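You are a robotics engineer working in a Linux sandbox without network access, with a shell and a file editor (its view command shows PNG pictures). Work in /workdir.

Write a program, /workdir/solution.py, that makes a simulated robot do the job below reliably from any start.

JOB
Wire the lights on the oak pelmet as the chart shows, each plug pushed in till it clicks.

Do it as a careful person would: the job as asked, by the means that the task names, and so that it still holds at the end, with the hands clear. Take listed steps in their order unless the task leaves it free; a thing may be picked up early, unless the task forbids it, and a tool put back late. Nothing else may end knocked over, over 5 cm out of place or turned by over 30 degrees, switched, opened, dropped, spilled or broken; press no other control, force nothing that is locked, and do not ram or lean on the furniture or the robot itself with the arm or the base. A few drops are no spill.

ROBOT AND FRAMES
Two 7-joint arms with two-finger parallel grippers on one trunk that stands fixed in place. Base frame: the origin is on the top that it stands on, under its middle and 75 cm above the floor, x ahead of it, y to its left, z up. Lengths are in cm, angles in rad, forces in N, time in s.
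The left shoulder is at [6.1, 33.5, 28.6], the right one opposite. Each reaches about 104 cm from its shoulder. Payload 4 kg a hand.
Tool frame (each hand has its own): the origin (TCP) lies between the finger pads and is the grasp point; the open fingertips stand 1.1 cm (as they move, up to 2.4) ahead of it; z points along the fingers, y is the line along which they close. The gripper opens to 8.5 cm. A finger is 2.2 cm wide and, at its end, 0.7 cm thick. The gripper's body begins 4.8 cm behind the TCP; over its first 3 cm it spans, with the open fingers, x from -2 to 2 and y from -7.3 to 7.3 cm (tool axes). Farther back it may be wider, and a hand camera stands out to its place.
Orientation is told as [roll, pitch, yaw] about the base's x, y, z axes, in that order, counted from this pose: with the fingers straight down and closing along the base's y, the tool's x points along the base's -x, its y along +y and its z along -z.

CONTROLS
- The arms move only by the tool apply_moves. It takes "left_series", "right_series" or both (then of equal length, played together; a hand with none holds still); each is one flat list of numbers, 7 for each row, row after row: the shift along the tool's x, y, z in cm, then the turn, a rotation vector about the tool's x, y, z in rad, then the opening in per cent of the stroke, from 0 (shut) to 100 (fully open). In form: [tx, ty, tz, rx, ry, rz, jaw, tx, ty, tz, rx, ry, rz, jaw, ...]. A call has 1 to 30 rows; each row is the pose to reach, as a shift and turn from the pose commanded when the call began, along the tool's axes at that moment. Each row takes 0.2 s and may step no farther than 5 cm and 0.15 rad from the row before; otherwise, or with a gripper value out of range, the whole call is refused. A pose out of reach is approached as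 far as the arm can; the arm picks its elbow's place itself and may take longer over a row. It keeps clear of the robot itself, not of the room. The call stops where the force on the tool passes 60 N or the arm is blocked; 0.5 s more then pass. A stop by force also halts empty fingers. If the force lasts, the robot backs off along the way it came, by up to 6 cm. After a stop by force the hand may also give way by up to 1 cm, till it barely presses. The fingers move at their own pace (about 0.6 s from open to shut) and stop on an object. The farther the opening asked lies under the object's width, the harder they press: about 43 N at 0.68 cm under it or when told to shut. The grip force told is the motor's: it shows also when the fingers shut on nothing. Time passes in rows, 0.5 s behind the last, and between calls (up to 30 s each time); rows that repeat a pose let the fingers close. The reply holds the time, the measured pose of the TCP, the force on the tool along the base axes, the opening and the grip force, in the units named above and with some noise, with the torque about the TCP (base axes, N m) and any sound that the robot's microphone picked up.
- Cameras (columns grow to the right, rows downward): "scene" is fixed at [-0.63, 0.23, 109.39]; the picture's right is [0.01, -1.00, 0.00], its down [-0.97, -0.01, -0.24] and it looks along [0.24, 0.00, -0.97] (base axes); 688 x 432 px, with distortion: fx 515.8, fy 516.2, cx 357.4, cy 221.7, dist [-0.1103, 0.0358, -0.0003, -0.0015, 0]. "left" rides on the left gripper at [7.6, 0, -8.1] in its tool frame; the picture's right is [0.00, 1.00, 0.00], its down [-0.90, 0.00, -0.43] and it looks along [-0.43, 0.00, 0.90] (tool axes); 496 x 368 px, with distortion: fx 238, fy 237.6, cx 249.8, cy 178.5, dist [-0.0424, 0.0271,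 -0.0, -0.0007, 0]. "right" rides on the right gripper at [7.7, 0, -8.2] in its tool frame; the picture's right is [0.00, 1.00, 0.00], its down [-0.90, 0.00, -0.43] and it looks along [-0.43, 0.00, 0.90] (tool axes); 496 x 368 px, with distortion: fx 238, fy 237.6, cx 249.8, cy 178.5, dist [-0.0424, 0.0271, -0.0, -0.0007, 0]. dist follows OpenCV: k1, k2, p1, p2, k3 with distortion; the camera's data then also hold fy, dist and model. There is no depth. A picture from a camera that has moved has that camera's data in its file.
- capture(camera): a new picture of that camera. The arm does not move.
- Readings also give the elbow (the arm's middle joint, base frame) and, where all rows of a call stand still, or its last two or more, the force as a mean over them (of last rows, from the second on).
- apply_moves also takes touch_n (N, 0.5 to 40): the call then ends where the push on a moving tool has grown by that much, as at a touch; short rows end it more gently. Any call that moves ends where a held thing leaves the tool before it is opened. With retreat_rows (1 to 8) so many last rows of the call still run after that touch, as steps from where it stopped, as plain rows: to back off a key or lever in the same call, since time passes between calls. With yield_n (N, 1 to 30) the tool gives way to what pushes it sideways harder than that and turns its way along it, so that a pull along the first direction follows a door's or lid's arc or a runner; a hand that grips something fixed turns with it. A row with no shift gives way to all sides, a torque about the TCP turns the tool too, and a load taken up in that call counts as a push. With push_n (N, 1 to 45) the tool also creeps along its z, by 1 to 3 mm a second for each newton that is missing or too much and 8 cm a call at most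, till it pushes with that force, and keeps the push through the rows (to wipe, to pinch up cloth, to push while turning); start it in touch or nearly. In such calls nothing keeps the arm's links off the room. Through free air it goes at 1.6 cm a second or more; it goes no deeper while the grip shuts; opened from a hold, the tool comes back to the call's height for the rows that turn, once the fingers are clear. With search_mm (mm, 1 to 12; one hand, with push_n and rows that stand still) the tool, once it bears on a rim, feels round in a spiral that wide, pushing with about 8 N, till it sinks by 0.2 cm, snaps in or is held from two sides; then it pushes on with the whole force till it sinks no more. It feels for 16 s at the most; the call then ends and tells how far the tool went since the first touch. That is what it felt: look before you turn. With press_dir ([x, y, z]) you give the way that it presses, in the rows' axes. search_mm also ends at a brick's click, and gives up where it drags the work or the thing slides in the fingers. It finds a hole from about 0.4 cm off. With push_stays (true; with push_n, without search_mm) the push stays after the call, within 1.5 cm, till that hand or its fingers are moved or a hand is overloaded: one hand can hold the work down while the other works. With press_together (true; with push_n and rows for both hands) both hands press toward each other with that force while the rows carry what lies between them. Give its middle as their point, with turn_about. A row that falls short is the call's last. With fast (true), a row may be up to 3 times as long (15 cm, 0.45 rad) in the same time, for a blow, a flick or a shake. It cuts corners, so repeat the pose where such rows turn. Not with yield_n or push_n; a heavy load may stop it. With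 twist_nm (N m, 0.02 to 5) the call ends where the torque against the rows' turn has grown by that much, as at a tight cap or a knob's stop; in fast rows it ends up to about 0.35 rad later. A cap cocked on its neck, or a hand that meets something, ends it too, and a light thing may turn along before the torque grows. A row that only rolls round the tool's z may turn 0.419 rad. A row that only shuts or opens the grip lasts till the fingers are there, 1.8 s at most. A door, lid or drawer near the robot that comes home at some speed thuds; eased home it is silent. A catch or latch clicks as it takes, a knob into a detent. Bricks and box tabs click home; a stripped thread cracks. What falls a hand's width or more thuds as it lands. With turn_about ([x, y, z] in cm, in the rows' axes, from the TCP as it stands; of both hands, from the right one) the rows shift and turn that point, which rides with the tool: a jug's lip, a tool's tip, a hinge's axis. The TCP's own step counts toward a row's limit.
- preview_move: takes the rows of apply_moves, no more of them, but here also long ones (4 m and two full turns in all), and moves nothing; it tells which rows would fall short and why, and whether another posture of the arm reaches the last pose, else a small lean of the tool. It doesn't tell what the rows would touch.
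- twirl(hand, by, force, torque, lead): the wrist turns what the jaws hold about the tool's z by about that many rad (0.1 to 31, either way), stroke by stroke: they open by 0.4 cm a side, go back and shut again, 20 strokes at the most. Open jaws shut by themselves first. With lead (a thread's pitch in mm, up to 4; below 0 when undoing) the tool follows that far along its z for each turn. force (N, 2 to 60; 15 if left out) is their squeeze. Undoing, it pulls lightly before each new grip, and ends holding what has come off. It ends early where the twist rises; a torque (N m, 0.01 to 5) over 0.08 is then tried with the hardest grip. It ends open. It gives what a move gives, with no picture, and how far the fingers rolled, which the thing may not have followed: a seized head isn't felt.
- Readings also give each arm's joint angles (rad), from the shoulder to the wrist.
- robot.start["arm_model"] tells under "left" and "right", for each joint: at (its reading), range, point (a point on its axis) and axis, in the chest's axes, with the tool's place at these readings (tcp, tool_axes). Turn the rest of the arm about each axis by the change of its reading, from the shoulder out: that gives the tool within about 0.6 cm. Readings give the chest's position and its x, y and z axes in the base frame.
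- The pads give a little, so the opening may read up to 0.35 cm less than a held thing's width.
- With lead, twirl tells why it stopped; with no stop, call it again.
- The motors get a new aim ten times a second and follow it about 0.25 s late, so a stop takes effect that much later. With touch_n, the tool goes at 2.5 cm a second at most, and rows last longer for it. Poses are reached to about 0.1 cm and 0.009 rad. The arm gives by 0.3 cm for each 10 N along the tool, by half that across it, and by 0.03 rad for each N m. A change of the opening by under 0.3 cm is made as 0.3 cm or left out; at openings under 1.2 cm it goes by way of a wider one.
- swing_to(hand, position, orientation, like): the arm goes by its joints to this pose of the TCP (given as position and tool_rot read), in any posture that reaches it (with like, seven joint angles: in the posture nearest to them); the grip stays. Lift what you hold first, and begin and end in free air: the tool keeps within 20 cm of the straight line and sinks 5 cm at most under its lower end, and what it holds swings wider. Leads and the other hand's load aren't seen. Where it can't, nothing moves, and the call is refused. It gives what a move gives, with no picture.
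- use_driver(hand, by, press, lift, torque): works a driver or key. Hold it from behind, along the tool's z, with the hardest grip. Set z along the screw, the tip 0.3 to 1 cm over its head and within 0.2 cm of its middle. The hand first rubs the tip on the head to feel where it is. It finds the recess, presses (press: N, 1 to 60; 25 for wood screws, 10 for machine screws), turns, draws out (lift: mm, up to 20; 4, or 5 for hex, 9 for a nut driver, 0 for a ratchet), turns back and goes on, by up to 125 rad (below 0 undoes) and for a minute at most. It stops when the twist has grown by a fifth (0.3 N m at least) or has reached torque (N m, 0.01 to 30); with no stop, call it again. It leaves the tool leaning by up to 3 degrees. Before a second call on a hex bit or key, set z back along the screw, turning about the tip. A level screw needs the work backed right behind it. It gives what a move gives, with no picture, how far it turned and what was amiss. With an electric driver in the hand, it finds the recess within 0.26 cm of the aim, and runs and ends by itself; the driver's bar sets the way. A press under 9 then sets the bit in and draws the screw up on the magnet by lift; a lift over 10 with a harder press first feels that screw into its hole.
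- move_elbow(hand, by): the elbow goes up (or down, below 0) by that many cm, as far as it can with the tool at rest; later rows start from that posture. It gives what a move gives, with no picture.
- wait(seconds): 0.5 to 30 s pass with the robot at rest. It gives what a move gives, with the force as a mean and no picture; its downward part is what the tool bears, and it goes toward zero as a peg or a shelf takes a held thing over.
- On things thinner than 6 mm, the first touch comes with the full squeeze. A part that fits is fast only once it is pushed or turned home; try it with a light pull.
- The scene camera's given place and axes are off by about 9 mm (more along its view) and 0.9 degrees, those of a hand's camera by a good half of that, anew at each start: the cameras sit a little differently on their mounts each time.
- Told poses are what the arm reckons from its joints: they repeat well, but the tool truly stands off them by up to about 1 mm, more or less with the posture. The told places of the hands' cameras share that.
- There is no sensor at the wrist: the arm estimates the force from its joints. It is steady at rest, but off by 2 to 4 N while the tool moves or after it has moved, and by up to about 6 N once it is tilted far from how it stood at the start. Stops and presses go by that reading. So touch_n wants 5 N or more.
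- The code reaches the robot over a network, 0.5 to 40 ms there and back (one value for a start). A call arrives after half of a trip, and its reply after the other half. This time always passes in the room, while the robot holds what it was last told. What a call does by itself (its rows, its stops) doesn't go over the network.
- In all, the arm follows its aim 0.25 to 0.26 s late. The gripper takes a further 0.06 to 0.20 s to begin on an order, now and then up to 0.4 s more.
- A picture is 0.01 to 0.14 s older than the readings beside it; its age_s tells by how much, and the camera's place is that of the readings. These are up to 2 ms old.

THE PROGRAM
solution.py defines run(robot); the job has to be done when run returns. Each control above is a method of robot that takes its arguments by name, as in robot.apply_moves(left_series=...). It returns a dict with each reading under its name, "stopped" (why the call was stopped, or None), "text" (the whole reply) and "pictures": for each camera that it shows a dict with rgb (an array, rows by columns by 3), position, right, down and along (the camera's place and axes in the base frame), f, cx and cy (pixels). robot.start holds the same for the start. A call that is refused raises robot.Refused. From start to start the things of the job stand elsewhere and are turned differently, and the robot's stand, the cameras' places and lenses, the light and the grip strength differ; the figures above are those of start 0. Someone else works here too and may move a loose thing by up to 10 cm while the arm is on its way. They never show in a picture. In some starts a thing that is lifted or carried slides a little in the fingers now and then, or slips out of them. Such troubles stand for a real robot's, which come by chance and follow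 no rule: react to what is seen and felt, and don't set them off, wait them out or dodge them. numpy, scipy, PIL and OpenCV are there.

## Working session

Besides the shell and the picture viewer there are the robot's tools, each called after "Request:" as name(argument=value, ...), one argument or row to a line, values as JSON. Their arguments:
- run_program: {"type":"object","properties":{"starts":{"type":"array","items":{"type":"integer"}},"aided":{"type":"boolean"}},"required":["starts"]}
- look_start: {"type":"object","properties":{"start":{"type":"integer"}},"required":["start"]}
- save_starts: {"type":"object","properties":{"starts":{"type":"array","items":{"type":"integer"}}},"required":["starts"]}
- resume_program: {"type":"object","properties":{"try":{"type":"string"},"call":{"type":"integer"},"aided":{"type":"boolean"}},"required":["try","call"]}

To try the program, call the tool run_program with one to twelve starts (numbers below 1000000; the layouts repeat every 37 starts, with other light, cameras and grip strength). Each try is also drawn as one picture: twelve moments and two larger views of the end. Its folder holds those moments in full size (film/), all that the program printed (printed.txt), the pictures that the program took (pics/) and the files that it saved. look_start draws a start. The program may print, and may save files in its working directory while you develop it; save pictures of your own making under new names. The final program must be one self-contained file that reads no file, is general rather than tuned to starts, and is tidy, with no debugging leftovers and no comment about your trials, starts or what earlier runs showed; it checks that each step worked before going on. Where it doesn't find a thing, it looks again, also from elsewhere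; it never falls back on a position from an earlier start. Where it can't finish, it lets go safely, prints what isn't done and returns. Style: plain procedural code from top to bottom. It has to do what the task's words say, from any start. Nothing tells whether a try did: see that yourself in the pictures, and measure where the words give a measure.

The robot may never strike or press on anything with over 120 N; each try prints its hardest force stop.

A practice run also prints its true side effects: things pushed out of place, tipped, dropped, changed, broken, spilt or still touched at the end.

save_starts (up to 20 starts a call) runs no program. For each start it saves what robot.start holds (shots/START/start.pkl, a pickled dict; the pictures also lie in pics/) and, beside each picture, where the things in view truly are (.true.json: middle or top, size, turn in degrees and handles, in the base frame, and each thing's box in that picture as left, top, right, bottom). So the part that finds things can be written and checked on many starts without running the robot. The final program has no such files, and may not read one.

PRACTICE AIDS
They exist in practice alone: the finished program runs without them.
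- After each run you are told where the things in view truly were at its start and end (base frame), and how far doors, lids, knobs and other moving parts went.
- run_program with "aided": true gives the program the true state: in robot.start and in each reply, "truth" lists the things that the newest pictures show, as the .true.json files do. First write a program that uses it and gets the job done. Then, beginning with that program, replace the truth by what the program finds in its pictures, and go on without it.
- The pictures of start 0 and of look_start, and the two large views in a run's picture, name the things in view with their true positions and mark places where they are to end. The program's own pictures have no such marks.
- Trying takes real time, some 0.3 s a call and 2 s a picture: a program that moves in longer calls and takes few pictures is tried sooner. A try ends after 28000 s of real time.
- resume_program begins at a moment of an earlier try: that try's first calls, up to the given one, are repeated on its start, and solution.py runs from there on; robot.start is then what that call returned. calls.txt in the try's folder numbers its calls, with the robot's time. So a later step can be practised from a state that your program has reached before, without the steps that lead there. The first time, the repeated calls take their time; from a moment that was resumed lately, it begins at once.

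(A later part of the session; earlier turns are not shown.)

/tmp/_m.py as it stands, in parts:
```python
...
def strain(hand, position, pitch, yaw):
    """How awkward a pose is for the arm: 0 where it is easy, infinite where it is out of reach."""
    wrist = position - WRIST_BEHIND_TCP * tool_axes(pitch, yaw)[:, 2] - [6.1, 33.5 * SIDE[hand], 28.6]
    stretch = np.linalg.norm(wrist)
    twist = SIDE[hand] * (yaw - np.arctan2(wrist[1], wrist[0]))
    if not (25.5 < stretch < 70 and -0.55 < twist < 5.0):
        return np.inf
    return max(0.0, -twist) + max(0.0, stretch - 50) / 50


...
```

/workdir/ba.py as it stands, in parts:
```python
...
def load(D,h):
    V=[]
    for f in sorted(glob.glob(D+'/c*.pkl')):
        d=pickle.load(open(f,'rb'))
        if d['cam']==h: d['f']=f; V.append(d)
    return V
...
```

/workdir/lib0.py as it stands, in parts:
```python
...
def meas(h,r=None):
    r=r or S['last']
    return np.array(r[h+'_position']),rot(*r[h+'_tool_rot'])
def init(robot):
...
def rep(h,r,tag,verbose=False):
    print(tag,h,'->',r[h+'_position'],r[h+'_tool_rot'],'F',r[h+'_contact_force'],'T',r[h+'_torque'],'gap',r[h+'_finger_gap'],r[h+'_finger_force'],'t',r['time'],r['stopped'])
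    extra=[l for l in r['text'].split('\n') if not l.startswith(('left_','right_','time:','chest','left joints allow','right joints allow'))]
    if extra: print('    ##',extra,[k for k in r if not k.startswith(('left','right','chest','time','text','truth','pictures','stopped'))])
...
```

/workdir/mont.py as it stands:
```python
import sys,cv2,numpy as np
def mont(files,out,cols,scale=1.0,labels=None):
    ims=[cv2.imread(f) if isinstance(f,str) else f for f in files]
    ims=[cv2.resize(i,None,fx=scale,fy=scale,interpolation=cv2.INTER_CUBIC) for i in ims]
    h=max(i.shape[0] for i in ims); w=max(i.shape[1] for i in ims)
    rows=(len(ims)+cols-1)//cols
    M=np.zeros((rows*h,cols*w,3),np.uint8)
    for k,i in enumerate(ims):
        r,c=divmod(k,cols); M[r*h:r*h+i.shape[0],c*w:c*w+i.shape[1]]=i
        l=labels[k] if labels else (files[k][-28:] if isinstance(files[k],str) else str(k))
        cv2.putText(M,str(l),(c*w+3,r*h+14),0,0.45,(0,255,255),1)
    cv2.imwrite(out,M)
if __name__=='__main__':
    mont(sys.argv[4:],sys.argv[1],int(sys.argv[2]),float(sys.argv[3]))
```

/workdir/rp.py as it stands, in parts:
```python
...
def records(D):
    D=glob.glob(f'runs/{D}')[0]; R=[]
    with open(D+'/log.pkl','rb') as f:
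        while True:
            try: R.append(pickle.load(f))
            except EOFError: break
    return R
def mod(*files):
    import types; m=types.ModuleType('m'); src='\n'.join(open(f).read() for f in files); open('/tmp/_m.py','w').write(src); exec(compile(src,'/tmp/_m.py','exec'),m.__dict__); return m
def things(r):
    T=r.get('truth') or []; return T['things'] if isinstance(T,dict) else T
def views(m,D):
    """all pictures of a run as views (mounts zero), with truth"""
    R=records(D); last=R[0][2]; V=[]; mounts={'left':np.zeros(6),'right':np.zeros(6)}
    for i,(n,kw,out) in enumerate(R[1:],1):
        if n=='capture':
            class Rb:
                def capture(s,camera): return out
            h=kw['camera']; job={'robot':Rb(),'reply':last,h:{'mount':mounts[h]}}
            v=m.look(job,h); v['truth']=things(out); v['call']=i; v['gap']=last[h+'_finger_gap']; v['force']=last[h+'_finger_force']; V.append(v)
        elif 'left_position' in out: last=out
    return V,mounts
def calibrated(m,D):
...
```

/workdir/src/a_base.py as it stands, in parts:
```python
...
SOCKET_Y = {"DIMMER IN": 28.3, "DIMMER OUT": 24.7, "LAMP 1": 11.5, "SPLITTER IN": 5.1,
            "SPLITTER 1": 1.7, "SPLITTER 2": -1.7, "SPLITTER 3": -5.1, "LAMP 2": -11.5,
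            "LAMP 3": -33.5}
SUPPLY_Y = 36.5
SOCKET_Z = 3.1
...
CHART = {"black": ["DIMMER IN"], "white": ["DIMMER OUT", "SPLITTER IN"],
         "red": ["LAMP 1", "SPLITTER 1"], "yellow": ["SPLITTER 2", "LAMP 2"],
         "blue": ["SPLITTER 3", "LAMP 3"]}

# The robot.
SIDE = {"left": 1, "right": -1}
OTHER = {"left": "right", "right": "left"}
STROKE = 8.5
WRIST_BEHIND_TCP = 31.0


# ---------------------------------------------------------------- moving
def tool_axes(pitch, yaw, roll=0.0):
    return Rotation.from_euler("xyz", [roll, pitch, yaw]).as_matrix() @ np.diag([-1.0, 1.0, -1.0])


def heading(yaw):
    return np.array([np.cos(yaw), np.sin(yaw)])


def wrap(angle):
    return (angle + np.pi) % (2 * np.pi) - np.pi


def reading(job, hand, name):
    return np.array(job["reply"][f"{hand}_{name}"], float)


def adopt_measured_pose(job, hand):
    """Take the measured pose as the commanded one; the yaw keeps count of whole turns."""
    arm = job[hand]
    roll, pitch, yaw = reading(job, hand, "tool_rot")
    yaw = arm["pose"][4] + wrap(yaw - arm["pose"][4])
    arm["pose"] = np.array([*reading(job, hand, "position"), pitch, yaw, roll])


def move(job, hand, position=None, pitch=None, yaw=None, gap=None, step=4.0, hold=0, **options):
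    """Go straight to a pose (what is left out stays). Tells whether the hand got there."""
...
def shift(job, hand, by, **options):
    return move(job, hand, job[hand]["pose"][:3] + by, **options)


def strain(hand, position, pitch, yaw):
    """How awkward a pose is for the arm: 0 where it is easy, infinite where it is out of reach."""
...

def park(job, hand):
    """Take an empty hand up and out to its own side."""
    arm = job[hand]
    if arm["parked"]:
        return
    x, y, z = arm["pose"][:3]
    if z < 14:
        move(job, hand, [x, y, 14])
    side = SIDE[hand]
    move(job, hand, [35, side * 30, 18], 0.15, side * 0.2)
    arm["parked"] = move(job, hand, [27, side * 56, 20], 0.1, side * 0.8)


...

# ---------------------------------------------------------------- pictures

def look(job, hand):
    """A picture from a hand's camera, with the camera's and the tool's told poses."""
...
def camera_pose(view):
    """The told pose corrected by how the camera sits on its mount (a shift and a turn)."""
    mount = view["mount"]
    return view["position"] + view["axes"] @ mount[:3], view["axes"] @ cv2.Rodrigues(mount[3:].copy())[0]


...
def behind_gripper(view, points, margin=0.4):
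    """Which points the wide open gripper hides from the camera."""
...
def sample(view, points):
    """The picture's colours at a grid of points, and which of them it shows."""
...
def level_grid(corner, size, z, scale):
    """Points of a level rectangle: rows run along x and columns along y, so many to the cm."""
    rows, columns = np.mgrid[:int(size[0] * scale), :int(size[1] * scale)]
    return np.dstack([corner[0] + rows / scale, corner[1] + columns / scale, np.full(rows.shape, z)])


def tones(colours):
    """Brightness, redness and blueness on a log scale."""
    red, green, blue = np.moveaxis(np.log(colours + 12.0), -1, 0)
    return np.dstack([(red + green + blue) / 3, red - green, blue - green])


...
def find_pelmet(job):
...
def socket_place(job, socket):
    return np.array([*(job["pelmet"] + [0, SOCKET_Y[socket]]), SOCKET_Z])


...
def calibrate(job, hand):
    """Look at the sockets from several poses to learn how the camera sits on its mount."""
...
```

```bash
cd /workdir; cat > src/b_see.py <<'E'


# ---------------------------------------------------------------- finding the plugs

def colour_shares(colours, seen, scale):
    """For each lead's colour, how much each point of a top view has it (0 to 1)."""
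    tone = tones(colours)
    tone -= np.median(tone[seen], axis=0)
    light, red, blue = np.moveaxis(tone * seen[..., None], -1, 0)
    levels = np.clip(128 + 80 * light, 0, 255).astype(np.uint8)
    light = light - (cv2.medianBlur(levels, int(3 * scale) * 2 + 1) - 128.0) / 80

    def ramp(values, low, high):
        return np.clip((values - low) / (high - low), 0, 1)

    shares = {"red": ramp(red, 0.12, 0.5), "blue": ramp(np.minimum(blue, -1.5 * red), 0.27, 0.5),
              "yellow": ramp(-blue, 0.15, 0.45) * ramp(-red, -0.3, -0.2)}
    plain = ramp(blue - red, 0.04, 0.15) * ramp(-abs(red + 0.12), -0.22, -0.12)
    shares["white"] = plain * ramp(light, 0.0, 0.22)
    shares["black"] = plain * ramp(-light, 0.2, 0.42)
    return {colour: share.astype(np.float32) for colour, share in shares.items()}


def top_view(job, views, corner, size, scale, z=PLUG_Z):
    """The colour shares over a level rectangle, each point from the views that are nearest to it."""
    grid = level_grid(corner, size, z, scale)
    shares, total = {colour: 0.0 for colour in CHART}, np.zeros(grid.shape[:2], np.float32)
    for view in views:
        colours, seen = sample(view, grid)
        eye = camera_pose(view)[0]
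        seen &= ~behind_gripper(view, grid) & (grid[..., 0] < job["pelmet"][0] - 0.3)
        if seen.sum() < 20 * scale ** 2:
            continue
        steepness = (eye[2] - z) / np.linalg.norm(grid - eye, axis=2)
        weight = (seen * np.maximum(steepness, 0.5) ** 60).astype(np.float32)
        for colour, share in colour_shares(colours, seen, scale).items():
            shares[colour] = shares[colour] + weight * share
        total += weight
    return {"shares": {colour: share / np.maximum(total, 1e-30) for colour, share in shares.items()},
            "seen": total > 0, "points": grid[..., :2], "scale": scale}


def along_across(points, centre, yaw):
    """Points in a plug's own axes: toward its pin, and to its left."""
    return (points - centre) @ heading(yaw), (points - centre) @ heading(yaw + np.pi / 2)


def plug_template(yaw, scale):
    """Weights that sum a plug's colour on its body, boot and cable and take it off all round."""
    half = int(3.7 * scale)
    u, v = along_across(np.dstack(np.mgrid[-half:half + 1, -half:half + 1]) / scale, 0.0, yaw)

    def patch(first, last, inner, outer):
        cover = np.clip(np.minimum(u - first, last - u) * scale + 0.5, 0, 1)
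        cover *= np.clip((outer - abs(v)) * scale + 0.5, 0, 1) - np.clip((inner - abs(v)) * scale + 0.5, 0, 1)
        return cover / cover.sum()

    weights = (0.8 * patch(-1.3, 1.35, -1, 0.68) + 0.12 * patch(-2.2, -1.3, -1, 0.3)
               + 0.15 * patch(-3.4, -2.2, -1, 0.4) - 0.6 * patch(-1.3, 1.35, 0.75, 1.35)
               - 0.15 * patch(1.45, 2.2, 0.25, 1.0) - 0.25 * patch(2.4, 3.4, -1, 0.5)
               - 0.15 * patch(-2.2, -1.45, 0.5, 1.0))
    return weights.astype(np.float32)


def find_plugs(top, colour, count, allowed, turns=48):
    """Up to so many plugs of a colour, the surest first, with their middles where it is allowed."""
    share, yaws = top["shares"][colour], np.arange(turns) * 2 * np.pi / turns
    best, best_turn = np.full(share.shape, -1.0, np.float32), np.zeros(share.shape, int)
    for turn, yaw in enumerate(yaws):
        score = cv2.filter2D(share, -1, plug_template(yaw, top["scale"]), borderType=cv2.BORDER_CONSTANT)
        best_turn[score > best] = turn
        best = np.maximum(best, score)
    best[~allowed] = -1
    plugs = []
    while len(plugs) < count and best.max() > 0.42:
        peak = np.unravel_index(np.argmax(best), best.shape)
        centre, yaw = top["points"][peak], wrap(yaws[best_turn[peak]])
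        plugs.append({"colour": colour, "centre": centre, "yaw": yaw, "score": float(best[peak])})
        u, v = along_across(top["points"], centre, yaw)
        best[(abs(u) < 2.6) & (abs(v) < 1.2)] = -1
    return plugs
E
sed -i 's/^# The robot\./# A plug lies with its axis this high; from its middle, the body ends at 1.35 and the pin at 2.3.\nPLUG_Z = 0.65\n\n# The robot./' src/a_base.py
cat > t4.py <<'E'
from rp import *
from mont import mont
import time
m=mod('src/a_base.py','src/b_see.py'); ims=[]
COL={'black':(0,0,0),'white':(255,255,255),'red':(0,0,220),'yellow':(0,220,240),'blue':(220,80,0)}
def paint(top):
    im=np.zeros(top['seen'].shape+(3,),np.float32)+np.where(top['seen'],130,90)[...,None]
    for c,s in top['shares'].items(): im=im*(1-s[...,None])+s[...,None]*np.array(COL[c])
    return im.astype(np.uint8)
if __name__=='__main__':
 for s in (3,6,9,10,11,12):
    V,P=calibrated(m,f'008_start{s}')
    S=[v for v in V[2:] if v['tcp'][2]>18]; t0=time.time()
    top=m.top_view({'pelmet':P},S,P+[-30,-43],(30,88),8); im=paint(top); TT=[t for v in S for t in v['truth']]; o=''
    for c in m.CHART:
        for p in m.find_plugs(top,c,3,top['seen']):
            t=min([t for t in TT if t['name']==c+' plug'],key=lambda t:np.linalg.norm(t['centre'][:2]-p['centre']))
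            e=p['centre']-t['centre'][:2]; o+=' %s %.2f (%.1f %.1f %.0f)'%(c[:3],p['score'],*e,np.degrees(m.wrap(p['yaw']-np.radians(t['yaw']+90))))
    print(s,round(time.time()-t0,1),o)
    ims.append(im[::-1,::-1].copy())
 mont(ims,'v/a.png',2,1.3)
E
time python3 t4.py
```

```text
3 1.7  bla 0.78 (0.2 -0.1 -2) bla 0.45 (3.6 -69.6 96) bla 0.44 (-2.4 -0.1 -166) whi 0.89 (-0.2 -0.2 -3) whi 0.88 (-0.2 -0.1 4) whi 0.72 (6.2 -39.5 -41) red 0.95 (0.0 -0.1 -1) red 0.89 (0.0 -0.2 -1) red 0.47 (-2.6 0.4 172) yel 0.96 (0.0 -0.0 1) yel 0.90 (0.0 -0.1 1) yel 0.68 (-10.0 -4.7 -22) blu 0.94 (-0.0 -0.1 0) blu 0.91 (-0.0 -0.1 0) blu 0.45 (-2.7 0.2 172)
6 1.8  bla 0.90 (0.2 0.0 3) bla 0.43 (-2.4 0.2 -177) whi 0.91 (-0.1 -0.0 2) whi 0.88 (-0.1 -0.2 2) whi 0.65 (7.2 -33.2 -21) red 0.94 (0.1 0.1 -3) red 0.88 (0.0 -0.1 -3) red 0.47 (-2.3 1.0 -168) yel 0.97 (0.1 -0.1 -1) yel 0.92 (0.1 -0.0 0) yel 0.65 (-8.8 -6.7 0) blu 0.94 (0.1 -0.1 -2) blu 0.90 (0.0 0.1 -2) blu 0.45 (-2.5 -0.1 -174)
9 1.8  bla 0.88 (0.1 0.1 1) bla 0.44 (5.1 -67.8 -89) whi 0.90 (-0.1 -0.1 2) whi 0.88 (-0.0 -0.3 -5) whi 0.68 (0.1 -28.8 -28) red 0.95 (0.1 -0.0 1) red 0.88 (0.0 0.1 1) red 0.49 (-2.3 1.1 -172) yel 0.96 (-0.1 -0.1 2) yel 0.89 (-0.0 -0.1 2) yel 0.65 (-3.4 -5.3 -6) blu 0.85 (0.0 -0.2 -3) blu 0.85 (-0.1 -0.1 -3)
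10 1.7  bla 0.87 (0.1 0.0 3) bla 0.47 (7.7 -71.4 93) whi 0.90 (-0.4 -0.0 3) whi 0.88 (-0.3 -0.0 3) whi 0.66 (12.4 -36.4 -12) red 0.94 (-0.0 -0.1 -3) red 0.88 (-0.1 -0.1 -3) red 0.48 (-2.7 0.0 169) yel 0.96 (-0.1 -0.1 -3) yel 0.93 (-0.1 -0.1 4) yel 0.67 (-8.8 -14.2 -26) blu 0.89 (-0.0 -0.0 -3) blu 0.88 (-0.0 -0.1 -3) blu 0.42 (-2.7 0.5 170)
11 1.7  bla 0.90 (0.1 0.0 4) bla 0.46 (8.1 -69.6 94) whi 0.92 (0.0 0.1 3) whi 0.89 (-0.1 0.2 3) whi 0.63 (9.0 -40.0 25) red 0.94 (0.0 -0.1 2) red 0.89 (-0.0 -0.1 2) red 0.48 (-2.6 -0.2 -170) yel 0.95 (0.1 0.0 3) yel 0.95 (0.1 0.0 3) yel 0.69 (-8.3 -11.9 -12) blu 0.93 (0.1 0.1 1) blu 0.92 (0.1 -0.0 1) blu 0.45 (-2.2 1.4 -171)
12 1.7  bla 0.90 (-0.1 -0.1 4) bla 0.44 (-2.7 -0.2 -168) whi 0.85 (-0.2 0.1 2) whi 0.77 (-0.1 0.1 4) whi 0.64 (8.5 -27.0 -34) red 0.95 (-0.1 -0.1 0) red 0.90 (-0.1 -0.1 0) red 0.48 (-2.5 1.0 -173) yel 0.97 (-0.0 0.0 -0) yel 0.92 (-0.0 -0.1 -0) yel 0.66 (-8.4 -6.3 -31) blu 0.90 (-0.1 0.0 -1) blu 0.89 (0.1 -0.0 -1) blu 0.45 (-2.3 1.1 171)
real	0m10.922s
user	0m10.862s
sys	0m0.238s
```

View /workdir/v/a.png

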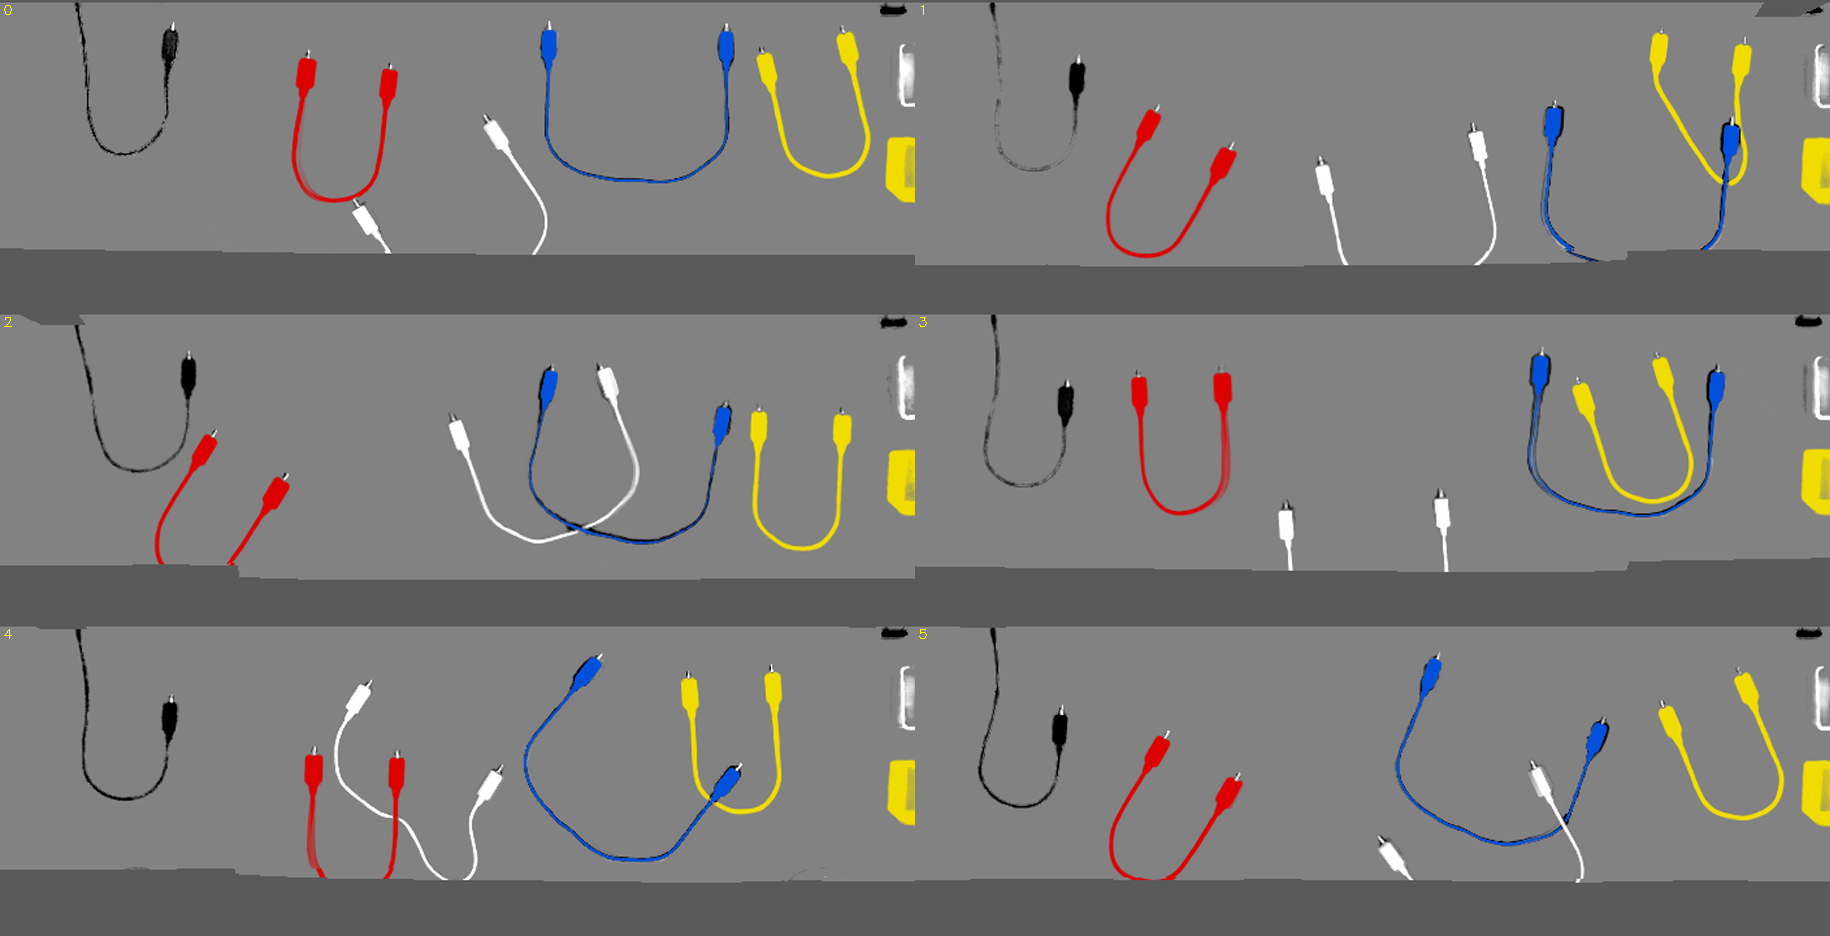

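```bash
cd /workdir; python3 - <<'E'
s=open('src/b_see.py').read()
s=s.replace('''    shares["black"] = plain * ramp(-light, 0.2, 0.42)
''','''    beside_blue = cv2.dilate(shares["blue"], np.ones((scale // 2 * 2 - 1,) * 2))
    shares["black"] = plain * ramp(-light, 0.2, 0.42) * (1 - beside_blue)
''').replace('best.max() > 0.42','best.max() > 0.5').replace('best[(abs(u) < 2.6) & (abs(v) < 1.2)] = -1','best[(abs(u + 0.5) < 2.9) & (abs(v) < 1.2)] = -1')
open('src/b_see.py','w').write(s)
s=open('src/a_base.py').read()
a=s.index('def park('); b=s.index('# ---------------------------------------------------------------- pictures')
s=s[:a]+'''def rise(job, hand):
    x, y, z = job[hand]["pose"][:3]
    if z < 11:
        move(job, hand, [x, y, 11])


def go_to_lookout(job, hand, y, x=-2.0):
    """Bring an empty hand to where its camera overlooks the bench at this place along the pelmet."""
    rise(job, hand)
    job[hand]["parked"] = False
    return move(job, hand, [*(job["pelmet"] + [x, y]), 19.5], 0.5, 0.0, gap=STROKE, hold=1)


def park(job, hand):
    """Take an empty hand up and out to its own side."""
    side = SIDE[hand]
    if not job[hand]["parked"]:
        if side * job[hand]["pose"][1] < 12 or job[hand]["pose"][0] < 30:
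            go_to_lookout(job, hand, side * 26)
        job[hand]["parked"] = move(job, hand, [30, side * 58, 20], 0.1, side * 0.8)


def call_in(job, hand):
    """Make room for this hand and bring it out of its parking place."""
    park(job, OTHER[hand])
    if job[hand]["parked"]:
        go_to_lookout(job, hand, SIDE[hand] * 26)
    job["active"] = hand


'''+s[b:]
s=s.replace('''# A plug lies''','''LEAD_LENGTH = {"black": 29, "white": 36, "red": 26, "yellow": 26, "blue": 40}   # between the ends' middles
LOOP_DEPTH = {"black": 15.5, "white": 13.5, "red": 12.5, "yellow": 12.5, "blue": 12.5}   # once plugged in
ORDER = ["SPLITTER 1", "LAMP 1", "DIMMER IN", "DIMMER OUT", "SPLITTER IN", "SPLITTER 3",
         "SPLITTER 2", "LAMP 2", "LAMP 3"]

# A plug lies''').replace("PLUG_Z = 0.65\n","PLUG_Z = 0.65\nSEATED_X = -1.35\n").replace("WRIST_BEHIND_TCP = 31.0\n","WRIST_BEHIND_TCP = 31.0\nTIPS_AHEAD_OF_TCP = 2.35\n")
open('src/a_base.py','w').write(s)
E
cat > src/c_plan.py <<'E'


def survey(job, x=-2.0):
    """Look over the bench with both hands; gives the top view and the loose plugs by socket."""
    hand, views = job["active"], []
    call_in(job, hand)
    for hand, y in ((hand, 0), (hand, SIDE[hand] * 26), (OTHER[hand], -SIDE[hand] * 26)):
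        go_to_lookout(job, hand, y, x)
        views.append(look(job, hand))
    top = top_view(job, views, job["pelmet"] + [-32, -43], (32, 88), 8)
    x, y = np.moveaxis(top["points"] - job["pelmet"], -1, 0)
    loose = {}
    for colour, sockets in CHART.items():
        allowed = top["seen"] & (y > -39.8) & (x < -1.2)
        if colour == "black":
            allowed &= np.hypot(x, y - SUPPLY_Y) < LEAD_LENGTH[colour]
        for socket in job["plugged"].intersection(sockets):
            allowed &= (x < -5) | (abs(y - SOCKET_Y[socket]) > 2.5)
        empty = [socket for socket in sockets if socket not in job["plugged"]]
        plugs = find_plugs(top, colour, len(empty), allowed) if empty else []
        for socket, plug in zip(empty, sorted(plugs, key=lambda plug: -plug["centre"][1])):
            lean = 1 if socket == sockets[0] and len(sockets) == 2 else -1
            plug["yaw"] = wrap(plug["yaw"] - lean * np.pi / 2) + lean * np.pi / 2
            loose[socket] = dict(plug, socket=socket)
    return top, loose


# ---------------------------------------------------------------- choosing the next step

def distance_to_line(points, start, end):
    way = end - start
    part = np.clip(np.sum((points - start) * way, axis=-1) / (np.sum(way * way, axis=-1) + 1e-9), 0, 1)
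    return np.linalg.norm(points - start - part[..., None] * way, axis=-1)


def other_end(job, loose, plug):
    """The lead's other plug, if it is loose, and where that end of the lead is."""
    others = [socket for socket in CHART[plug["colour"]] if socket != plug["socket"]]
    if not others:
        return None, job["pelmet"] + [0, SUPPLY_Y]
    if others[0] in loose:
        return loose[others[0]], loose[others[0]]["centre"]
    return None, socket_place(job, others[0])[:2]


def in_the_way(job, loose, plug, points):
    """Which of these places the lead would lie on or enclose once this plug is in."""
    mate, end = other_end(job, loose, plug)
    socket = socket_place(job, plug["socket"])[:2]
    depth = LOOP_DEPTH[plug["colour"]]
    if mate is None:
        beside = np.maximum(abs(points[..., 1] - (socket[1] + end[1]) / 2) - abs(socket[1] - end[1]) / 2 + 3, 0)
        behind = np.maximum(socket[0] - points[..., 0] - depth + 3, 0)
        return np.hypot(beside, behind) < 5.6
    bend = socket - [11, 0]
    tail = end - 5 * heading(mate["yaw"])
    tail = bend + (tail - bend) * min(1.0, (LEAD_LENGTH[plug["colour"]] - 10) / np.linalg.norm(tail - bend))
    return np.minimum(distance_to_line(points, socket, bend), distance_to_line(points, bend, tail)) < 2.7


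def goes_first(job, loose, plug):
    """False where this plug would have to be carried past its mate, which loops the lead."""
    mate, end = other_end(job, loose, plug)
    lean = 1 if plug["socket"] == CHART[plug["colour"]][0] else -1
    return mate is None or lean * (socket_place(job, plug["socket"])[1] - end[1]) > 3


def clutter(top, loose, plug):
    """What hinders a grip: how much of the plug is covered, of the fingers' room taken by leads, and by plugs."""
    u, v = along_across(top["points"], plug["centre"], plug["yaw"])
    foreign = sum(share for colour, share in top["shares"].items() if colour != plug["colour"])
    fingers = (abs(u + 0.45) < 1.35) & (abs(v) > 0.7) & (abs(v) < 2.3)
    covered = foreign[(abs(u + 0.1) < 1.2) & (abs(v) < 0.45)].mean()
    leads = (foreign + top["shares"][plug["colour"]] * (abs(v) > 1.25))[fingers].mean()
    bodies = np.zeros(u.shape, bool)
    for other in loose.values():
        if other is not plug:
            u, v = along_across(top["points"], other["centre"], other["yaw"])
            bodies |= (abs(u) < 1.5) & (abs(v) < 0.7) | (abs(u) < 2.3) & (abs(v) < 0.3)
    return covered, leads, bodies[fingers].mean()


def hindrance(job, top, loose, plug):
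    covered, leads, bodies = clutter(top, loose, plug)
    misses = sum(colour == plug["colour"] and np.linalg.norm(centre - plug["centre"]) < 2
                 for colour, centre, _ in job["misses"])
    return 200 * max(covered - 0.04, 0) + 20 * leads + 300 * bodies + 8 * misses


def tcp_for(grip, centre, yaw, lift):
    """Where the TCP is when the gripped plug has this middle and yaw and is lifted so high."""
    tips = [*(centre - grip["back"] * heading(yaw)), grip["clearance"] + 1.1 * np.sin(grip["pitch"]) + lift]
    return tips - TIPS_AHEAD_OF_TCP * tool_axes(grip["pitch"], yaw + grip["flip"])[:, 2]


def choose_grip(job, plug, centre, yaw, flips=(0.0,)):
    """The easiest way for a hand to take the plug and bring it to a pose; None if there is none."""
    best = None
    for hand in SIDE:
        misses = sum(used == hand and np.linalg.norm(place - plug["centre"]) < 2 for _, place, used in job["misses"])
        for flip in flips:
            for pitch in np.arange(0.0, 0.5, 0.05):
                for skew in (0.0, 0.12, -0.12, 0.25, -0.25):
                    grip = {"hand": hand, "flip": flip, "pitch": pitch, "skew": skew, "clearance": 0.2,
                            "back": 0.35 + 1.4 * pitch * (flip == 0)}
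                    cost = 3 * pitch + 4 * abs(skew) + 0.3 * abs(flip) + misses
                    for part in (0.0, 0.33, 0.67, 1.0):
                        turned = (1 - part) * (plug["yaw"] + skew) + part * yaw
                        place = (1 - part) * plug["centre"] + part * centre
                        cost += strain(hand, tcp_for(grip, place, turned, 0.0 if part in (0, 1) else 5.0),
                                       pitch, turned + flip) / 2
                    if cost < (best["cost"] if best else np.inf):
                        best = dict(grip, cost=cost)
    return best


def free_spot(job, top, loose, plug, making_way_for=None):
    """A clear pose on the bench to lay the plug at, and a grip that gets it there; or None."""
    points = top["points"][::8, ::8]
    scale = top["scale"]
    foreign = sum(share for colour, share in top["shares"].items() if colour != plug["colour"]) + ~top["seen"]
    crowding = cv2.blur(foreign.astype(np.float32), (5 * scale + 1,) * 2)[::8, ::8]
    anchor = plug["centre"] - 9 * heading(plug["yaw"])
    reach = np.linalg.norm(points - anchor, axis=-1)
    swing = np.arctan2(*(points - anchor)[..., ::-1].transpose(2, 0, 1)) - plug["yaw"]
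    yaws = plug["yaw"] + wrap(swing)
    mate, end = other_end(job, loose, plug)
    span = np.linalg.norm(points - end, axis=-1)
    lean = 1 if plug["socket"] == CHART[plug["colour"]][0] and plug["colour"] != "black" else -1
    x, y = np.moveaxis(points - job["pelmet"], -1, 0)
    cost = 0.1 * np.linalg.norm(points - plug["centre"], axis=-1) + 30 * crowding + 0.5 * np.maximum(7 - reach, 0)
    cost += 2 * np.maximum(abs(yaws) - 1.7, 0) + 0.5 * np.maximum(span - LEAD_LENGTH[plug["colour"]] + 8, 0)
    cost[(x > -5) | (y < -36) | (y > 41) | (points[..., 0] < 13) | (lean * (points[..., 1] - end[1]) < 5)] = np.inf
    if mate is None:
        cost[span > LEAD_LENGTH[plug["colour"]] - 5] = np.inf
    for other in loose.values():
        if other is not plug:
            cost += 3 * np.maximum(5 - np.linalg.norm(points - other["centre"], axis=-1), 0)
        if other["colour"] != plug["colour"]:
            cost += 4 * (distance_to_line(other["centre"], anchor, points) < 2.5)
            cost += 0.7 * in_the_way(job, {}, other, points)
    if making_way_for:
        for offset in ([0, 0], [1.5, 0], [0, 1], [0, -1]):
            cost[in_the_way(job, loose, making_way_for, points + offset)] = np.inf
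        cost += 4 * in_the_way(job, {}, making_way_for, points + [1.5, 0])
    for index in np.argsort(cost, axis=None)[:90:3]:
        index = np.unravel_index(index, cost.shape)
        grip = cost[index] < np.inf and choose_grip(job, plug, points[index], yaws[index], (0.0, np.pi, -np.pi))
        if grip:
            return points[index], yaws[index], grip
    return None


def choose_step(job, top, loose):
    """The next step as (plug, grip, spot): into its socket where spot is None, else aside."""
    options = []
    for socket, plug in loose.items():
        if goes_first(job, loose, plug):
            blockers = [other for other in loose.values() if other["colour"] != plug["colour"]
                        and in_the_way(job, loose, plug, other["centre"])]
            cost = 0.3 * ORDER.index(socket) + 5 * len(blockers) + hindrance(job, top, loose, plug)
            options.append((cost, plug, blockers))
    for cost, plug, blockers in sorted(options, key=lambda option: option[0]):
        for other in sorted(blockers, key=lambda other: hindrance(job, top, loose, other)):
            if hindrance(job, top, loose, other) < 10 and job["asides"].count(other["socket"]) < 2:
                spot = free_spot(job, top, loose, other, plug)
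                if spot:
                    return other, spot[2], spot[:2]
        grip = choose_grip(job, plug, socket_place(job, plug["socket"])[:2] + [-3, 0], 0.0)
        if grip:
            return plug, grip, None
        spot = free_spot(job, top, loose, plug)
        if spot:
            return plug, spot[2], spot[:2]
    return None
E
cat > src/d_act.py <<'E'


# ---------------------------------------------------------------- handling a plug

def carry(job, grip, centre, yaw, lift, **options):
    """Move the hand so that the plug in it, or to be in it, comes to this pose."""
    return move(job, grip["hand"], tcp_for(grip, centre, yaw, lift), grip["pitch"], yaw + grip["flip"], **options)


def holding(job, hand):
    return 1.15 < reading(job, hand, "finger_gap") < 1.6


def let_go(job, hand):
    move(job, hand, gap=2.3)
    shift(job, hand, [0, 0, 4.5], step=2.5)


def pick(job, loose, plug, grip):
    """Look at the plug from near by and grip it where it lies. Tells whether the hand holds it."""
    hand = grip["hand"]
    call_in(job, hand)
    if not (carry(job, grip, plug["centre"], plug["yaw"] + grip["skew"], 10.0)
            and carry(job, grip, plug["centre"], plug["yaw"] + grip["skew"], 6.0)):
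        return False
    top = top_view(job, [look(job, hand)], plug["centre"] - 7, (14, 14), 14)
    near = np.linalg.norm(top["points"] - plug["centre"], axis=-1) < 1.3
    found = find_plugs(top, plug["colour"], 1, near, 120)
    if not found or abs(wrap(found[0]["yaw"] - plug["yaw"])) > 0.4:
        return False
    plug["centre"] = found[0]["centre"]
    plug["yaw"] += wrap(found[0]["yaw"] - plug["yaw"])
    if clutter(top, loose, plug)[1] > 0.03:
        grip["clearance"] = 0.52
    yaw = plug["yaw"] + grip["skew"]
    carry(job, grip, plug["centre"], yaw, 4.0, gap=2.4 + 3 * abs(grip["skew"]), hold=3)
    carry(job, grip, plug["centre"], yaw, 0.0, step=0.5, touch_n=8)
    if reading(job, hand, "position")[2] > tcp_for(grip, plug["centre"], yaw, 0.35)[2]:
        shift(job, hand, [0, 0, 4])
        return False
    move(job, hand, gap=0.0)
    if not holding(job, hand):
        let_go(job, hand)
        return False
    look(job, hand)
    return True


def bring(job, plug, grip, centre, yaw):
    """Lift the plug and carry it to above a pose, stopping if its lead catches."""
    return (carry(job, grip, plug["centre"], plug["yaw"] + grip["skew"], 5.5, touch_n=9)
            and carry(job, grip, centre, yaw, 5.5, touch_n=9) and holding(job, grip["hand"]))


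def hop(job, plug, grip, mate, centre):
    """Lift the whole lead off the bench and lay it down toward the socket."""
    hand, length = grip["hand"], LEAD_LENGTH[plug["colour"]]
    landing = centre + [-9, -13]
    yaw = plug["yaw"] + grip["skew"]
    ok = carry(job, grip, plug["centre"], yaw, 8.0, touch_n=9)
    look(job, hand)
    for place, turn, lift in ((mate["centre"] + [1, 5], 0.0, length - 3), (mate["centre"] + [1, 8], 0.0, length + 4),
                              (landing + [4, 0], 0.3, length + 4), (landing + [4, 1], 0.3, length - 1),
                              (centre + [-1, -4], 0.3, 14), (centre, 0.0, 5.5)):
        ok = ok and carry(job, grip, place, turn, lift, step=1.0, hold=2)
        job["robot"].capture(camera="scene")
    return ok and holding(job, hand)


def lay_down(job, grip):
    """Lower whatever the hand holds onto the bench, clear of the pelmet, and let go."""
    hand = grip["hand"]
    x, y, z = job[hand]["pose"][:3]
    if holding(job, hand):
        x = min(x, job["pelmet"][0] - 7)
        move(job, hand, [x, y, z], touch_n=9)
        move(job, hand, [x, y, tcp_for(grip, np.zeros(2), 0.0, 0.05)[2]], step=0.5, touch_n=6)
    let_go(job, hand)


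def push_in(job, grip, face):
    """Push the plug along x in short steps till it clicks. Backs off if it doesn't."""
    hand = grip["hand"]
    start = job[hand]["pose"][:3].copy()
    seated = tcp_for(grip, np.array([face + SEATED_X, 0.0]), 0.0, 0.0)[0]
    rest = reading(job, hand, "contact_force")[0]
    job["heard"] = ""
    for depth in np.arange(-0.9, 3.6, 0.4):
        moved = move(job, hand, [seated + depth, *start[1:]], step=0.4)
        x, push = reading(job, hand, "position")[0], rest - reading(job, hand, "contact_force")[0]
        if "snap" in job["heard"] or "click" in job["heard"]:
            move(job, hand, [x + 0.1, *start[1:]])
            return True
        if not moved or push > (14 if x < seated - 0.85 else 46) or x > seated + 1.0:
            break
    move(job, hand, start, step=0.6)
    return False


def plug_in(job, plug, grip):
    """With the plug held above and before its socket: lower it, line it up and push it home."""
    hand, socket = grip["hand"], socket_place(job, plug["socket"])
    for rise_by in (0.0, -0.4, 0.4):
        lift = SOCKET_Z - PLUG_Z + rise_by
        if not carry(job, grip, socket[:2] + [-3.4, 0], 0.0, lift, step=0.5, touch_n=8) or not holding(job, hand):
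            return False
        look(job, hand)
        if push_in(job, grip, socket[0]):
            look(job, hand)
            return True
    return False


def run(robot):
    job = {"robot": robot, "reply": robot.start, "heard": "", "plugged": set(), "misses": [], "asides": []}
    for hand in SIDE:
        job[hand] = {"pose": np.zeros(6), "gap": STROKE, "parked": False, "mount": np.zeros(6)}
        adopt_measured_pose(job, hand)
    if not (find_pelmet(job) and calibrate(job, "right") and calibrate(job, "left")):
        print("Not done: the pelmet's sockets were not found, so nothing is wired.")
        return
    for _ in range(22):
        top, loose = survey(job)
        step = choose_step(job, top, loose)
        if step is None:
            break
        plug, grip, spot = step
        socket = plug["socket"]
        note = f"{socket} {grip['hand'][0]} p{grip['pitch']:.2f}" + (f" aside {np.round(spot[0] - job['pelmet'])}" if spot else "")
        if not pick(job, loose, plug, grip):
            job["misses"].append((plug["colour"], plug["centre"], grip["hand"]))
            print(note, "MISS")
            continue
        if spot:
            job["asides"].append(socket)
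            print(note, bring(job, plug, grip, *spot))
            lay_down(job, grip)
            continue
        before = socket_place(job, socket)[:2] + [-4.2, 0]
        mate, end = other_end(job, loose, plug)
        if mate and socket == "SPLITTER 2":
            there = hop(job, plug, grip, mate, before)
        else:
            there = bring(job, plug, grip, before, 0.0)
        if there and plug_in(job, plug, grip):
            job["plugged"].add(socket)
            let_go(job, grip["hand"])
            print(note, "ok")
        else:
            print(note, "FAIL", there)
            lay_down(job, grip)
    for hand in SIDE:
        park(job, hand)
    print("left:", set(SOCKET_Y) - job["plugged"])
E
cat > src/dev.py <<'E'

import pickle as _pk
class _Proxy:
    def __init__(s,r):
        s.r=r; s.start=r.start; s.Refused=r.Refused; s.f=open('log.pkl','wb'); _pk.dump(('start',{},r.start),s.f)
    def __getattr__(s,name):
        def f(**kw):
            out=getattr(s.r,name)(**kw); _pk.dump((name,kw,out),s.f); s.f.flush(); return out
        return f
_run=run
def run(robot):
    _run(_Proxy(robot))
E
cat > mk.sh <<'E'
#!/bin/bash
cd /workdir; cat src/a_base.py src/b_see.py src/c_plan.py src/d_act.py > final.py
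if [ "$1" = final ]; then cp final.py solution.py; else cat final.py src/dev.py > solution.py; fi
mkdir -p vers; cp final.py vers/$(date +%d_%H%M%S).py; python3 -c "import solution"
E
chmod +x mk.sh; ./mk.sh; df -h /workdir | tail -1; du -sh runs
```

```text
/dev/vda        252G  2.0G   80G   3% /
486M	runs
```

Request:
run_program(
  starts=[0,2,11],
  aided=true,
)

```text
start 0: the program ran to its end; ended at 746 s after 490 calls; force stops 0; side effects: none; picture: runs/009_start0/film.png
truly, at the start (base frame, cm): black lead middle [23.4, 36.2, 0.7]; black plug middle [25.3, 31.5, 0.7], turned -87.0 degrees; red lead middle [11.2, 22.9, 0.3]; red plug middle [19.2, 26.5, 0.7], turned -93.0 degrees; red plug middle [18.7, 18.5, 0.7], turned -93.0 degrees; white lead middle [11.4, -2.1, 0.3]; white plug middle [21.6, 3.3, 0.7], turned -103.0 degrees; white plug middle [18.4, -11.4, 0.7], turned -103.0 degrees; blue lead middle [21.1, -11.4, 0.3]; blue plug middle [30.4, -0.5, 0.7], turned -90.0 degrees; blue plug middle [30.3, -17.5, 0.7], turned -90.0 degrees; yellow lead middle [18.1, -31.1, 0.3]; yellow plug middle [26.0, -27.5, 0.7], turned -93.0 degrees; yellow plug middle [25.6, -35.5, 0.7], turned -93.0 degrees; wiring chart middle [54.0, 29.2, 12.1], turned -89.0 degrees; sealant gun middle [67.5, -9.0, 12.6], turned -180.0 degrees
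truly, at the end (base frame, cm): black lead middle [26.3, 33.7, 1.6]; black plug middle [33.1, 29.3, 3.1], turned -90.0 degrees; red lead middle [25.7, 7.6, 1.5]; red plug middle [33.1, 12.5, 3.1], turned -90.0 degrees; red plug middle [33.1, 2.7, 3.1], turned -90.0 degrees; white lead middle [26.3, 13.6, 2.2]; white plug middle [33.1, 25.7, 3.1], turned -89.0 degrees; white plug middle [33.1, 6.1, 3.1], turned -90.0 degrees; blue lead middle [26.6, -18.9, 1.5]; blue plug middle [33.1, -4.1, 3.1], turned -90.0 degrees; blue plug middle [33.1, -32.5, 3.1], turned -90.0 degrees; yellow lead middle [27.5, -2.1, 3.1]; yellow plug middle [33.1, -0.7, 3.1], turned -91.0 degrees; yellow plug middle [32.6, -10.4, 3.3], turned -91.0 degrees; brass edge pull middle [35.9, -55.7, 2.3], turned -90.0 degrees; coin cup middle [27.1, -55.9, 2.7], turned -89.0 degrees
DIMMER IN l p0.20 ok
SPLITTER 3 l p0.00 ok
DIMMER OUT l p0.00 ok
SPLITTER 1 r p0.00 ok
LAMP 1 r p0.00 ok
SPLITTER 2 l p0.00 ok
SPLITTER IN r p0.00 ok
LAMP 2 r p0.00 FAIL True
LAMP 2 r p0.00 MISS
LAMP 3 r p0.05 ok
LAMP 2 r p0.00 MISS
LAMP 2 r p0.00 MISS
LAMP 2 r p0.00 MISS
LAMP 2 r p0.00 MISS
LAMP 2 r p0.00 MISS
LAMP 2 r p0.00 MISS
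LAMP 2 r p0.00 MISS
LAMP 2 r p0.00 MISS
LAMP 2 r p0.00 MISS
LAMP 2 r p0.00 MISS
LAMP 2 r p0.00 MISS
LAMP 2 r p0.00 MISS
left: {'LAMP 2'}

start 2: the program ran to its end; ended at 562 s after 432 calls; force stops 0; side effects: none; picture: runs/009_start2/film.png
truly, at the start (base frame, cm): black lead middle [28.6, 41.8, 0.7]; black plug middle [30.6, 37.5, 0.7], turned -86.0 degrees; red lead middle [26.0, 27.8, 0.3]; red plug middle [34.0, 31.2, 0.7], turned -94.0 degrees; red plug middle [33.5, 23.3, 0.7], turned -94.0 degrees; white lead middle [21.0, 10.5, 0.3]; white plug middle [30.4, 17.4, 0.7], turned -94.0 degrees; white plug middle [29.3, 2.4, 0.7], turned -94.0 degrees; blue lead middle [21.6, -14.5, 0.3]; blue plug middle [33.7, -11.1, 0.7], turned -117.0 degrees; blue plug middle [26.1, -26.3, 0.7], turned -117.0 degrees; yellow lead middle [26.8, -26.1, 0.3]; yellow plug middle [35.1, -23.2, 0.7], turned -98.0 degrees; yellow plug middle [34.0, -31.1, 0.7], turned -98.0 degrees; wiring chart middle [61.7, 34.2, 12.1], turned -91.0 degrees; note clip middle [42.6, -35.0, 3.4], turned -90.0 degrees
truly, at the end (base frame, cm): black lead middle [31.4, 38.7, 1.6]; black plug middle [38.1, 34.3, 3.1], turned -90.0 degrees; red lead middle [30.5, 12.7, 2.0]; red plug middle [38.1, 17.5, 3.1], turned -91.0 degrees; red plug middle [38.1, 7.7, 3.1], turned -90.0 degrees; white lead middle [30.1, 20.9, 1.5]; white plug middle [38.1, 30.7, 3.1], turned -90.0 degrees; white plug middle [38.0, 11.1, 3.1], turned -91.0 degrees; blue lead middle [31.8, -13.3, 1.7]; blue plug middle [38.1, 0.9, 3.1], turned -89.0 degrees; blue plug middle [38.1, -27.5, 3.1], turned -90.0 degrees; yellow lead middle [30.7, -0.6, 1.5]; yellow plug middle [38.1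, 4.3, 3.1], turned -90.0 degrees; yellow plug middle [38.1, -5.5, 3.1], turned -90.0 degrees; coin cup middle [32.1, -50.9, 2.7], turned -89.0 degrees; coin cup middle [23.5, -50.9, 2.7], turned -90.0 degrees
DIMMER IN l p0.05 ok
SPLITTER IN l p0.00 ok
SPLITTER 3 r p0.00 ok
SPLITTER 2 r p0.00 ok
LAMP 3 r p0.20 ok
LAMP 2 r p0.00 ok
DIMMER OUT l p0.10 aside [-10.  22.] True
SPLITTER 1 l p0.00 ok
LAMP 1 l p0.00 ok
DIMMER OUT l p0.00 FAIL True
DIMMER OUT l p0.00 FAIL True
DIMMER OUT l p0.00 ok
left: set()

start 11: the program ran to its end; ended at 442 s after 339 calls; force stops 0; side effects: none; picture: runs/009_start11/film.png
truly, at the start (base frame, cm): black lead middle [23.5, 35.6, 0.7]; black plug middle [25.4, 29.7, 0.7], turned -94.0 degrees; red lead middle [12.5, 12.2, 0.3]; red plug middle [20.1, 7.9, 0.7], turned -92.0 degrees; white lead middle [15.6, 6.9, 0.3]; white plug middle [27.1, 11.5, 0.7], turned -123.0 degrees; white plug middle [19.0, -1.2, 0.7], turned -123.0 degrees; blue lead middle [17.2, -11.4, 0.3]; blue plug middle [29.8, -10.6, 0.7], turned -129.0 degrees; blue plug middle [19.2, -23.9, 0.7], turned -129.0 degrees; yellow lead middle [20.2, -24.8, 0.3]; yellow plug middle [27.7, -20.3, 0.7], turned -86.0 degrees; yellow plug middle [28.2, -28.3, 0.7], turned -86.0 degrees; wiring chart middle [56.6, 29.8, 12.1], turned -90.0 degrees; sealant gun middle [67.5, -9.0, 12.6], turned 180.0 degrees; note clip middle [37.6, -40.0, 3.4], turned -90.0 degrees
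truly, at the end (base frame, cm): black lead middle [26.3, 33.7, 1.6]; black plug middle [33.1, 29.3, 3.1], turned -90.0 degrees; red lead middle [25.6, 7.6, 1.9]; red plug middle [33.1, 12.5, 3.1], turned -90.0 degrees; red plug middle [33.1, 2.7, 3.1], turned -90.0 degrees; white lead middle [26.1, 14.3, 2.2]; white plug middle [33.0, 25.7, 3.1], turned -90.0 degrees; white plug middle [33.1, 6.1, 3.1], turned -90.0 degrees; blue lead middle [26.7, -18.3, 1.8]; blue plug middle [33.0, -4.1, 3.1], turned -89.0 degrees; blue plug middle [33.1, -32.5, 3.1], turned -91.0 degrees; yellow lead middle [25.7, -5.6, 1.5]; yellow plug middle [33.1, -0.7, 3.1], turned -90.0 degrees; yellow plug middle [33.1, -10.5, 3.1], turned -90.0 degrees; brass edge pull middle [35.9, -55.7, 2.3], turned -90.0 degrees; coin cup middle [27.1, -55.9, 2.7], turned -89.0 degrees
SPLITTER 1 l p0.00 ok
DIMMER IN l p0.20 ok
SPLITTER 3 r p0.00 ok
SPLITTER 2 l p0.00 ok
LAMP 2 l p0.00 ok
LAMP 3 r p0.40 ok
LAMP 1 r p0.00 aside [-9. 16.] True
DIMMER OUT l p0.00 ok
LAMP 1 r p0.00 ok
SPLITTER IN r p0.00 ok
left: set()
```

```bash
cd /workdir; cat > view.py <<'E'
# replay a logged run with the program version that made it; save surveys, steps, and the call each began at
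import sys,time,io,contextlib
from rp import *
from mont import mont
class Done(Exception): pass
def replay(D,src=None):
    f=f'/tmp/rep_{D}.pkl'
    if os.path.exists(f) and not src: return pickle.load(open(f,'rb'))
    R=records(D); DD=glob.glob(f'runs/{D}')[0]
    if not src:
        t=os.path.getmtime(DD+'/log.pkl'); src=max([v for v in glob.glob('vers/*.py') if os.path.getmtime(v)<t],key=os.path.getmtime)
    m=mod(src)
    class Rb:
        start=R[0][2]; i=0; Refused=KeyError
        def __getattr__(s,name):
            def g(**kw):
                s.i+=1
                if s.i>=len(R) or R[s.i][0]!=name: raise Done(f'diverged at {s.i}')
                return R[s.i][2]
            return g
    rb=Rb(); EV=[]; tv=m.top_view; out={'surveys':[],'ev':EV,'views':{}}
    def top_view(job,views,*a,**k):
        top=tv(job,views,*a,**k); top['views']=views; out['pelmet']=job['pelmet'].copy(); return top
    m.top_view=top_view
    lk=m.look
    def look(job,hand):
        v=lk(job,hand); v['call']=rb.i; v['truth']=things(R[rb.i][2]); out['views'][rb.i]=v; return v
    m.look=look
    sv=m.survey
    def survey(job,*a,**k):
        r=sv(job,*a,**k); top,loose=r[:2]
        g=m.level_grid(job['pelmet']+[-28,-41],(30,84),0.7,8); acc=np.zeros(g.shape,np.float32); best=np.full(g.shape[:2],1e9)
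        for v in top['views']:
            c,seen=m.sample(v,g); seen&=~m.behind_gripper(v,g); d=np.linalg.norm(g-m.camera_pose(v)[0],axis=2); u=seen&(d<best); acc[u]=c[u]; best[u]=d[u]
        im=acc.astype(np.uint8)[...,::-1].copy(); px=lambda p:tuple(int(t) for t in ((p-g[0,0,:2])*8)[::-1])
        for p in loose.values(): cv2.line(im,px(p['centre']),px(p['centre']+3*m.heading(p['yaw'])),(0,255,0),1)
        out['surveys'].append([rb.i,im[::-1,::-1].copy(),'']); return r
    m.survey=survey
    def pr(*a):
        s=' '.join(str(x) for x in a); EV.append((rb.i,s))
        if out['surveys']: out['surveys'][-1][2]+=s+' '
    m.print=pr
    try: m.run(rb)
    except Done as e: pr(e)
    pickle.dump(out,open(f,'wb')); return out
def calls(D,a,b):
    R=records(D)
    for i in range(a,min(b,len(R))):
        n,kw,o=R[i]
        if n=='capture': print(i,'cap',kw['camera'],[(t['name'][:3],t['centre'],t['yaw']+90,t['tilt']) for t in things(o) if t['name'].endswith('plug') and len(sys.argv)>5 and t['name'].startswith(sys.argv[5])]); continue
        h='left' if 'left_series' in kw or kw.get('hand')=='left' else 'right'
        x=[l[:110] for l in o['text'].split('\n') if l.startswith(('heard','stopped in')) or 'out of reach' in l]
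        print(i,h[0],o[h+'_position'],np.round(o[h+'_tool_rot'],2).tolist(),'F',np.round(o[h+'_contact_force']).astype(int).tolist(),o[h+'_finger_gap'],*x)
if __name__=='__main__':
    D=sys.argv[2]
    if sys.argv[1]=='s':
        o=replay(D); S=o['surveys']; a,b=(int(x) for x in sys.argv[3:5]) if len(sys.argv)>3 else (0,12)
        mont([s[1] for s in S[a:b]],'v/a.png',3,0.8,[f'{s[0]} {s[2][:56]}' for s in S[a:b]])
    if sys.argv[1]=='c': calls(D,int(sys.argv[3]),int(sys.argv[4]))
    if sys.argv[1]=='p':
        R=records(D); I=[i for i in range(int(sys.argv[3]),int(sys.argv[4])) if R[i][0]=='capture']
        crop=[int(a) for a in sys.argv[5].split(',')] if len(sys.argv)>5 else [0,0,700,500]
        ims=[R[i][2]['pictures'][R[i][1]['camera']]['rgb'] for i in I]
        ims=[(im if im.shape[1]>500 else im[::-1,::-1])[crop[1]:crop[1]+crop[3],crop[0]:crop[0]+crop[2],::-1].copy() for im in ims]
        mont(ims,'v/b.png',int(sys.argv[7]) if len(sys.argv)>7 else 4,float(sys.argv[6]) if len(sys.argv)>6 else 0.7,I)
E
time python3 view.py s 009_start0; cp v/a.png v/a0.png; python3 view.py s 009_start2 0 15; cp v/a.png v/a2.png
```

```text
real	0m36.453s
user	0m35.642s
sys	0m0.883s
```

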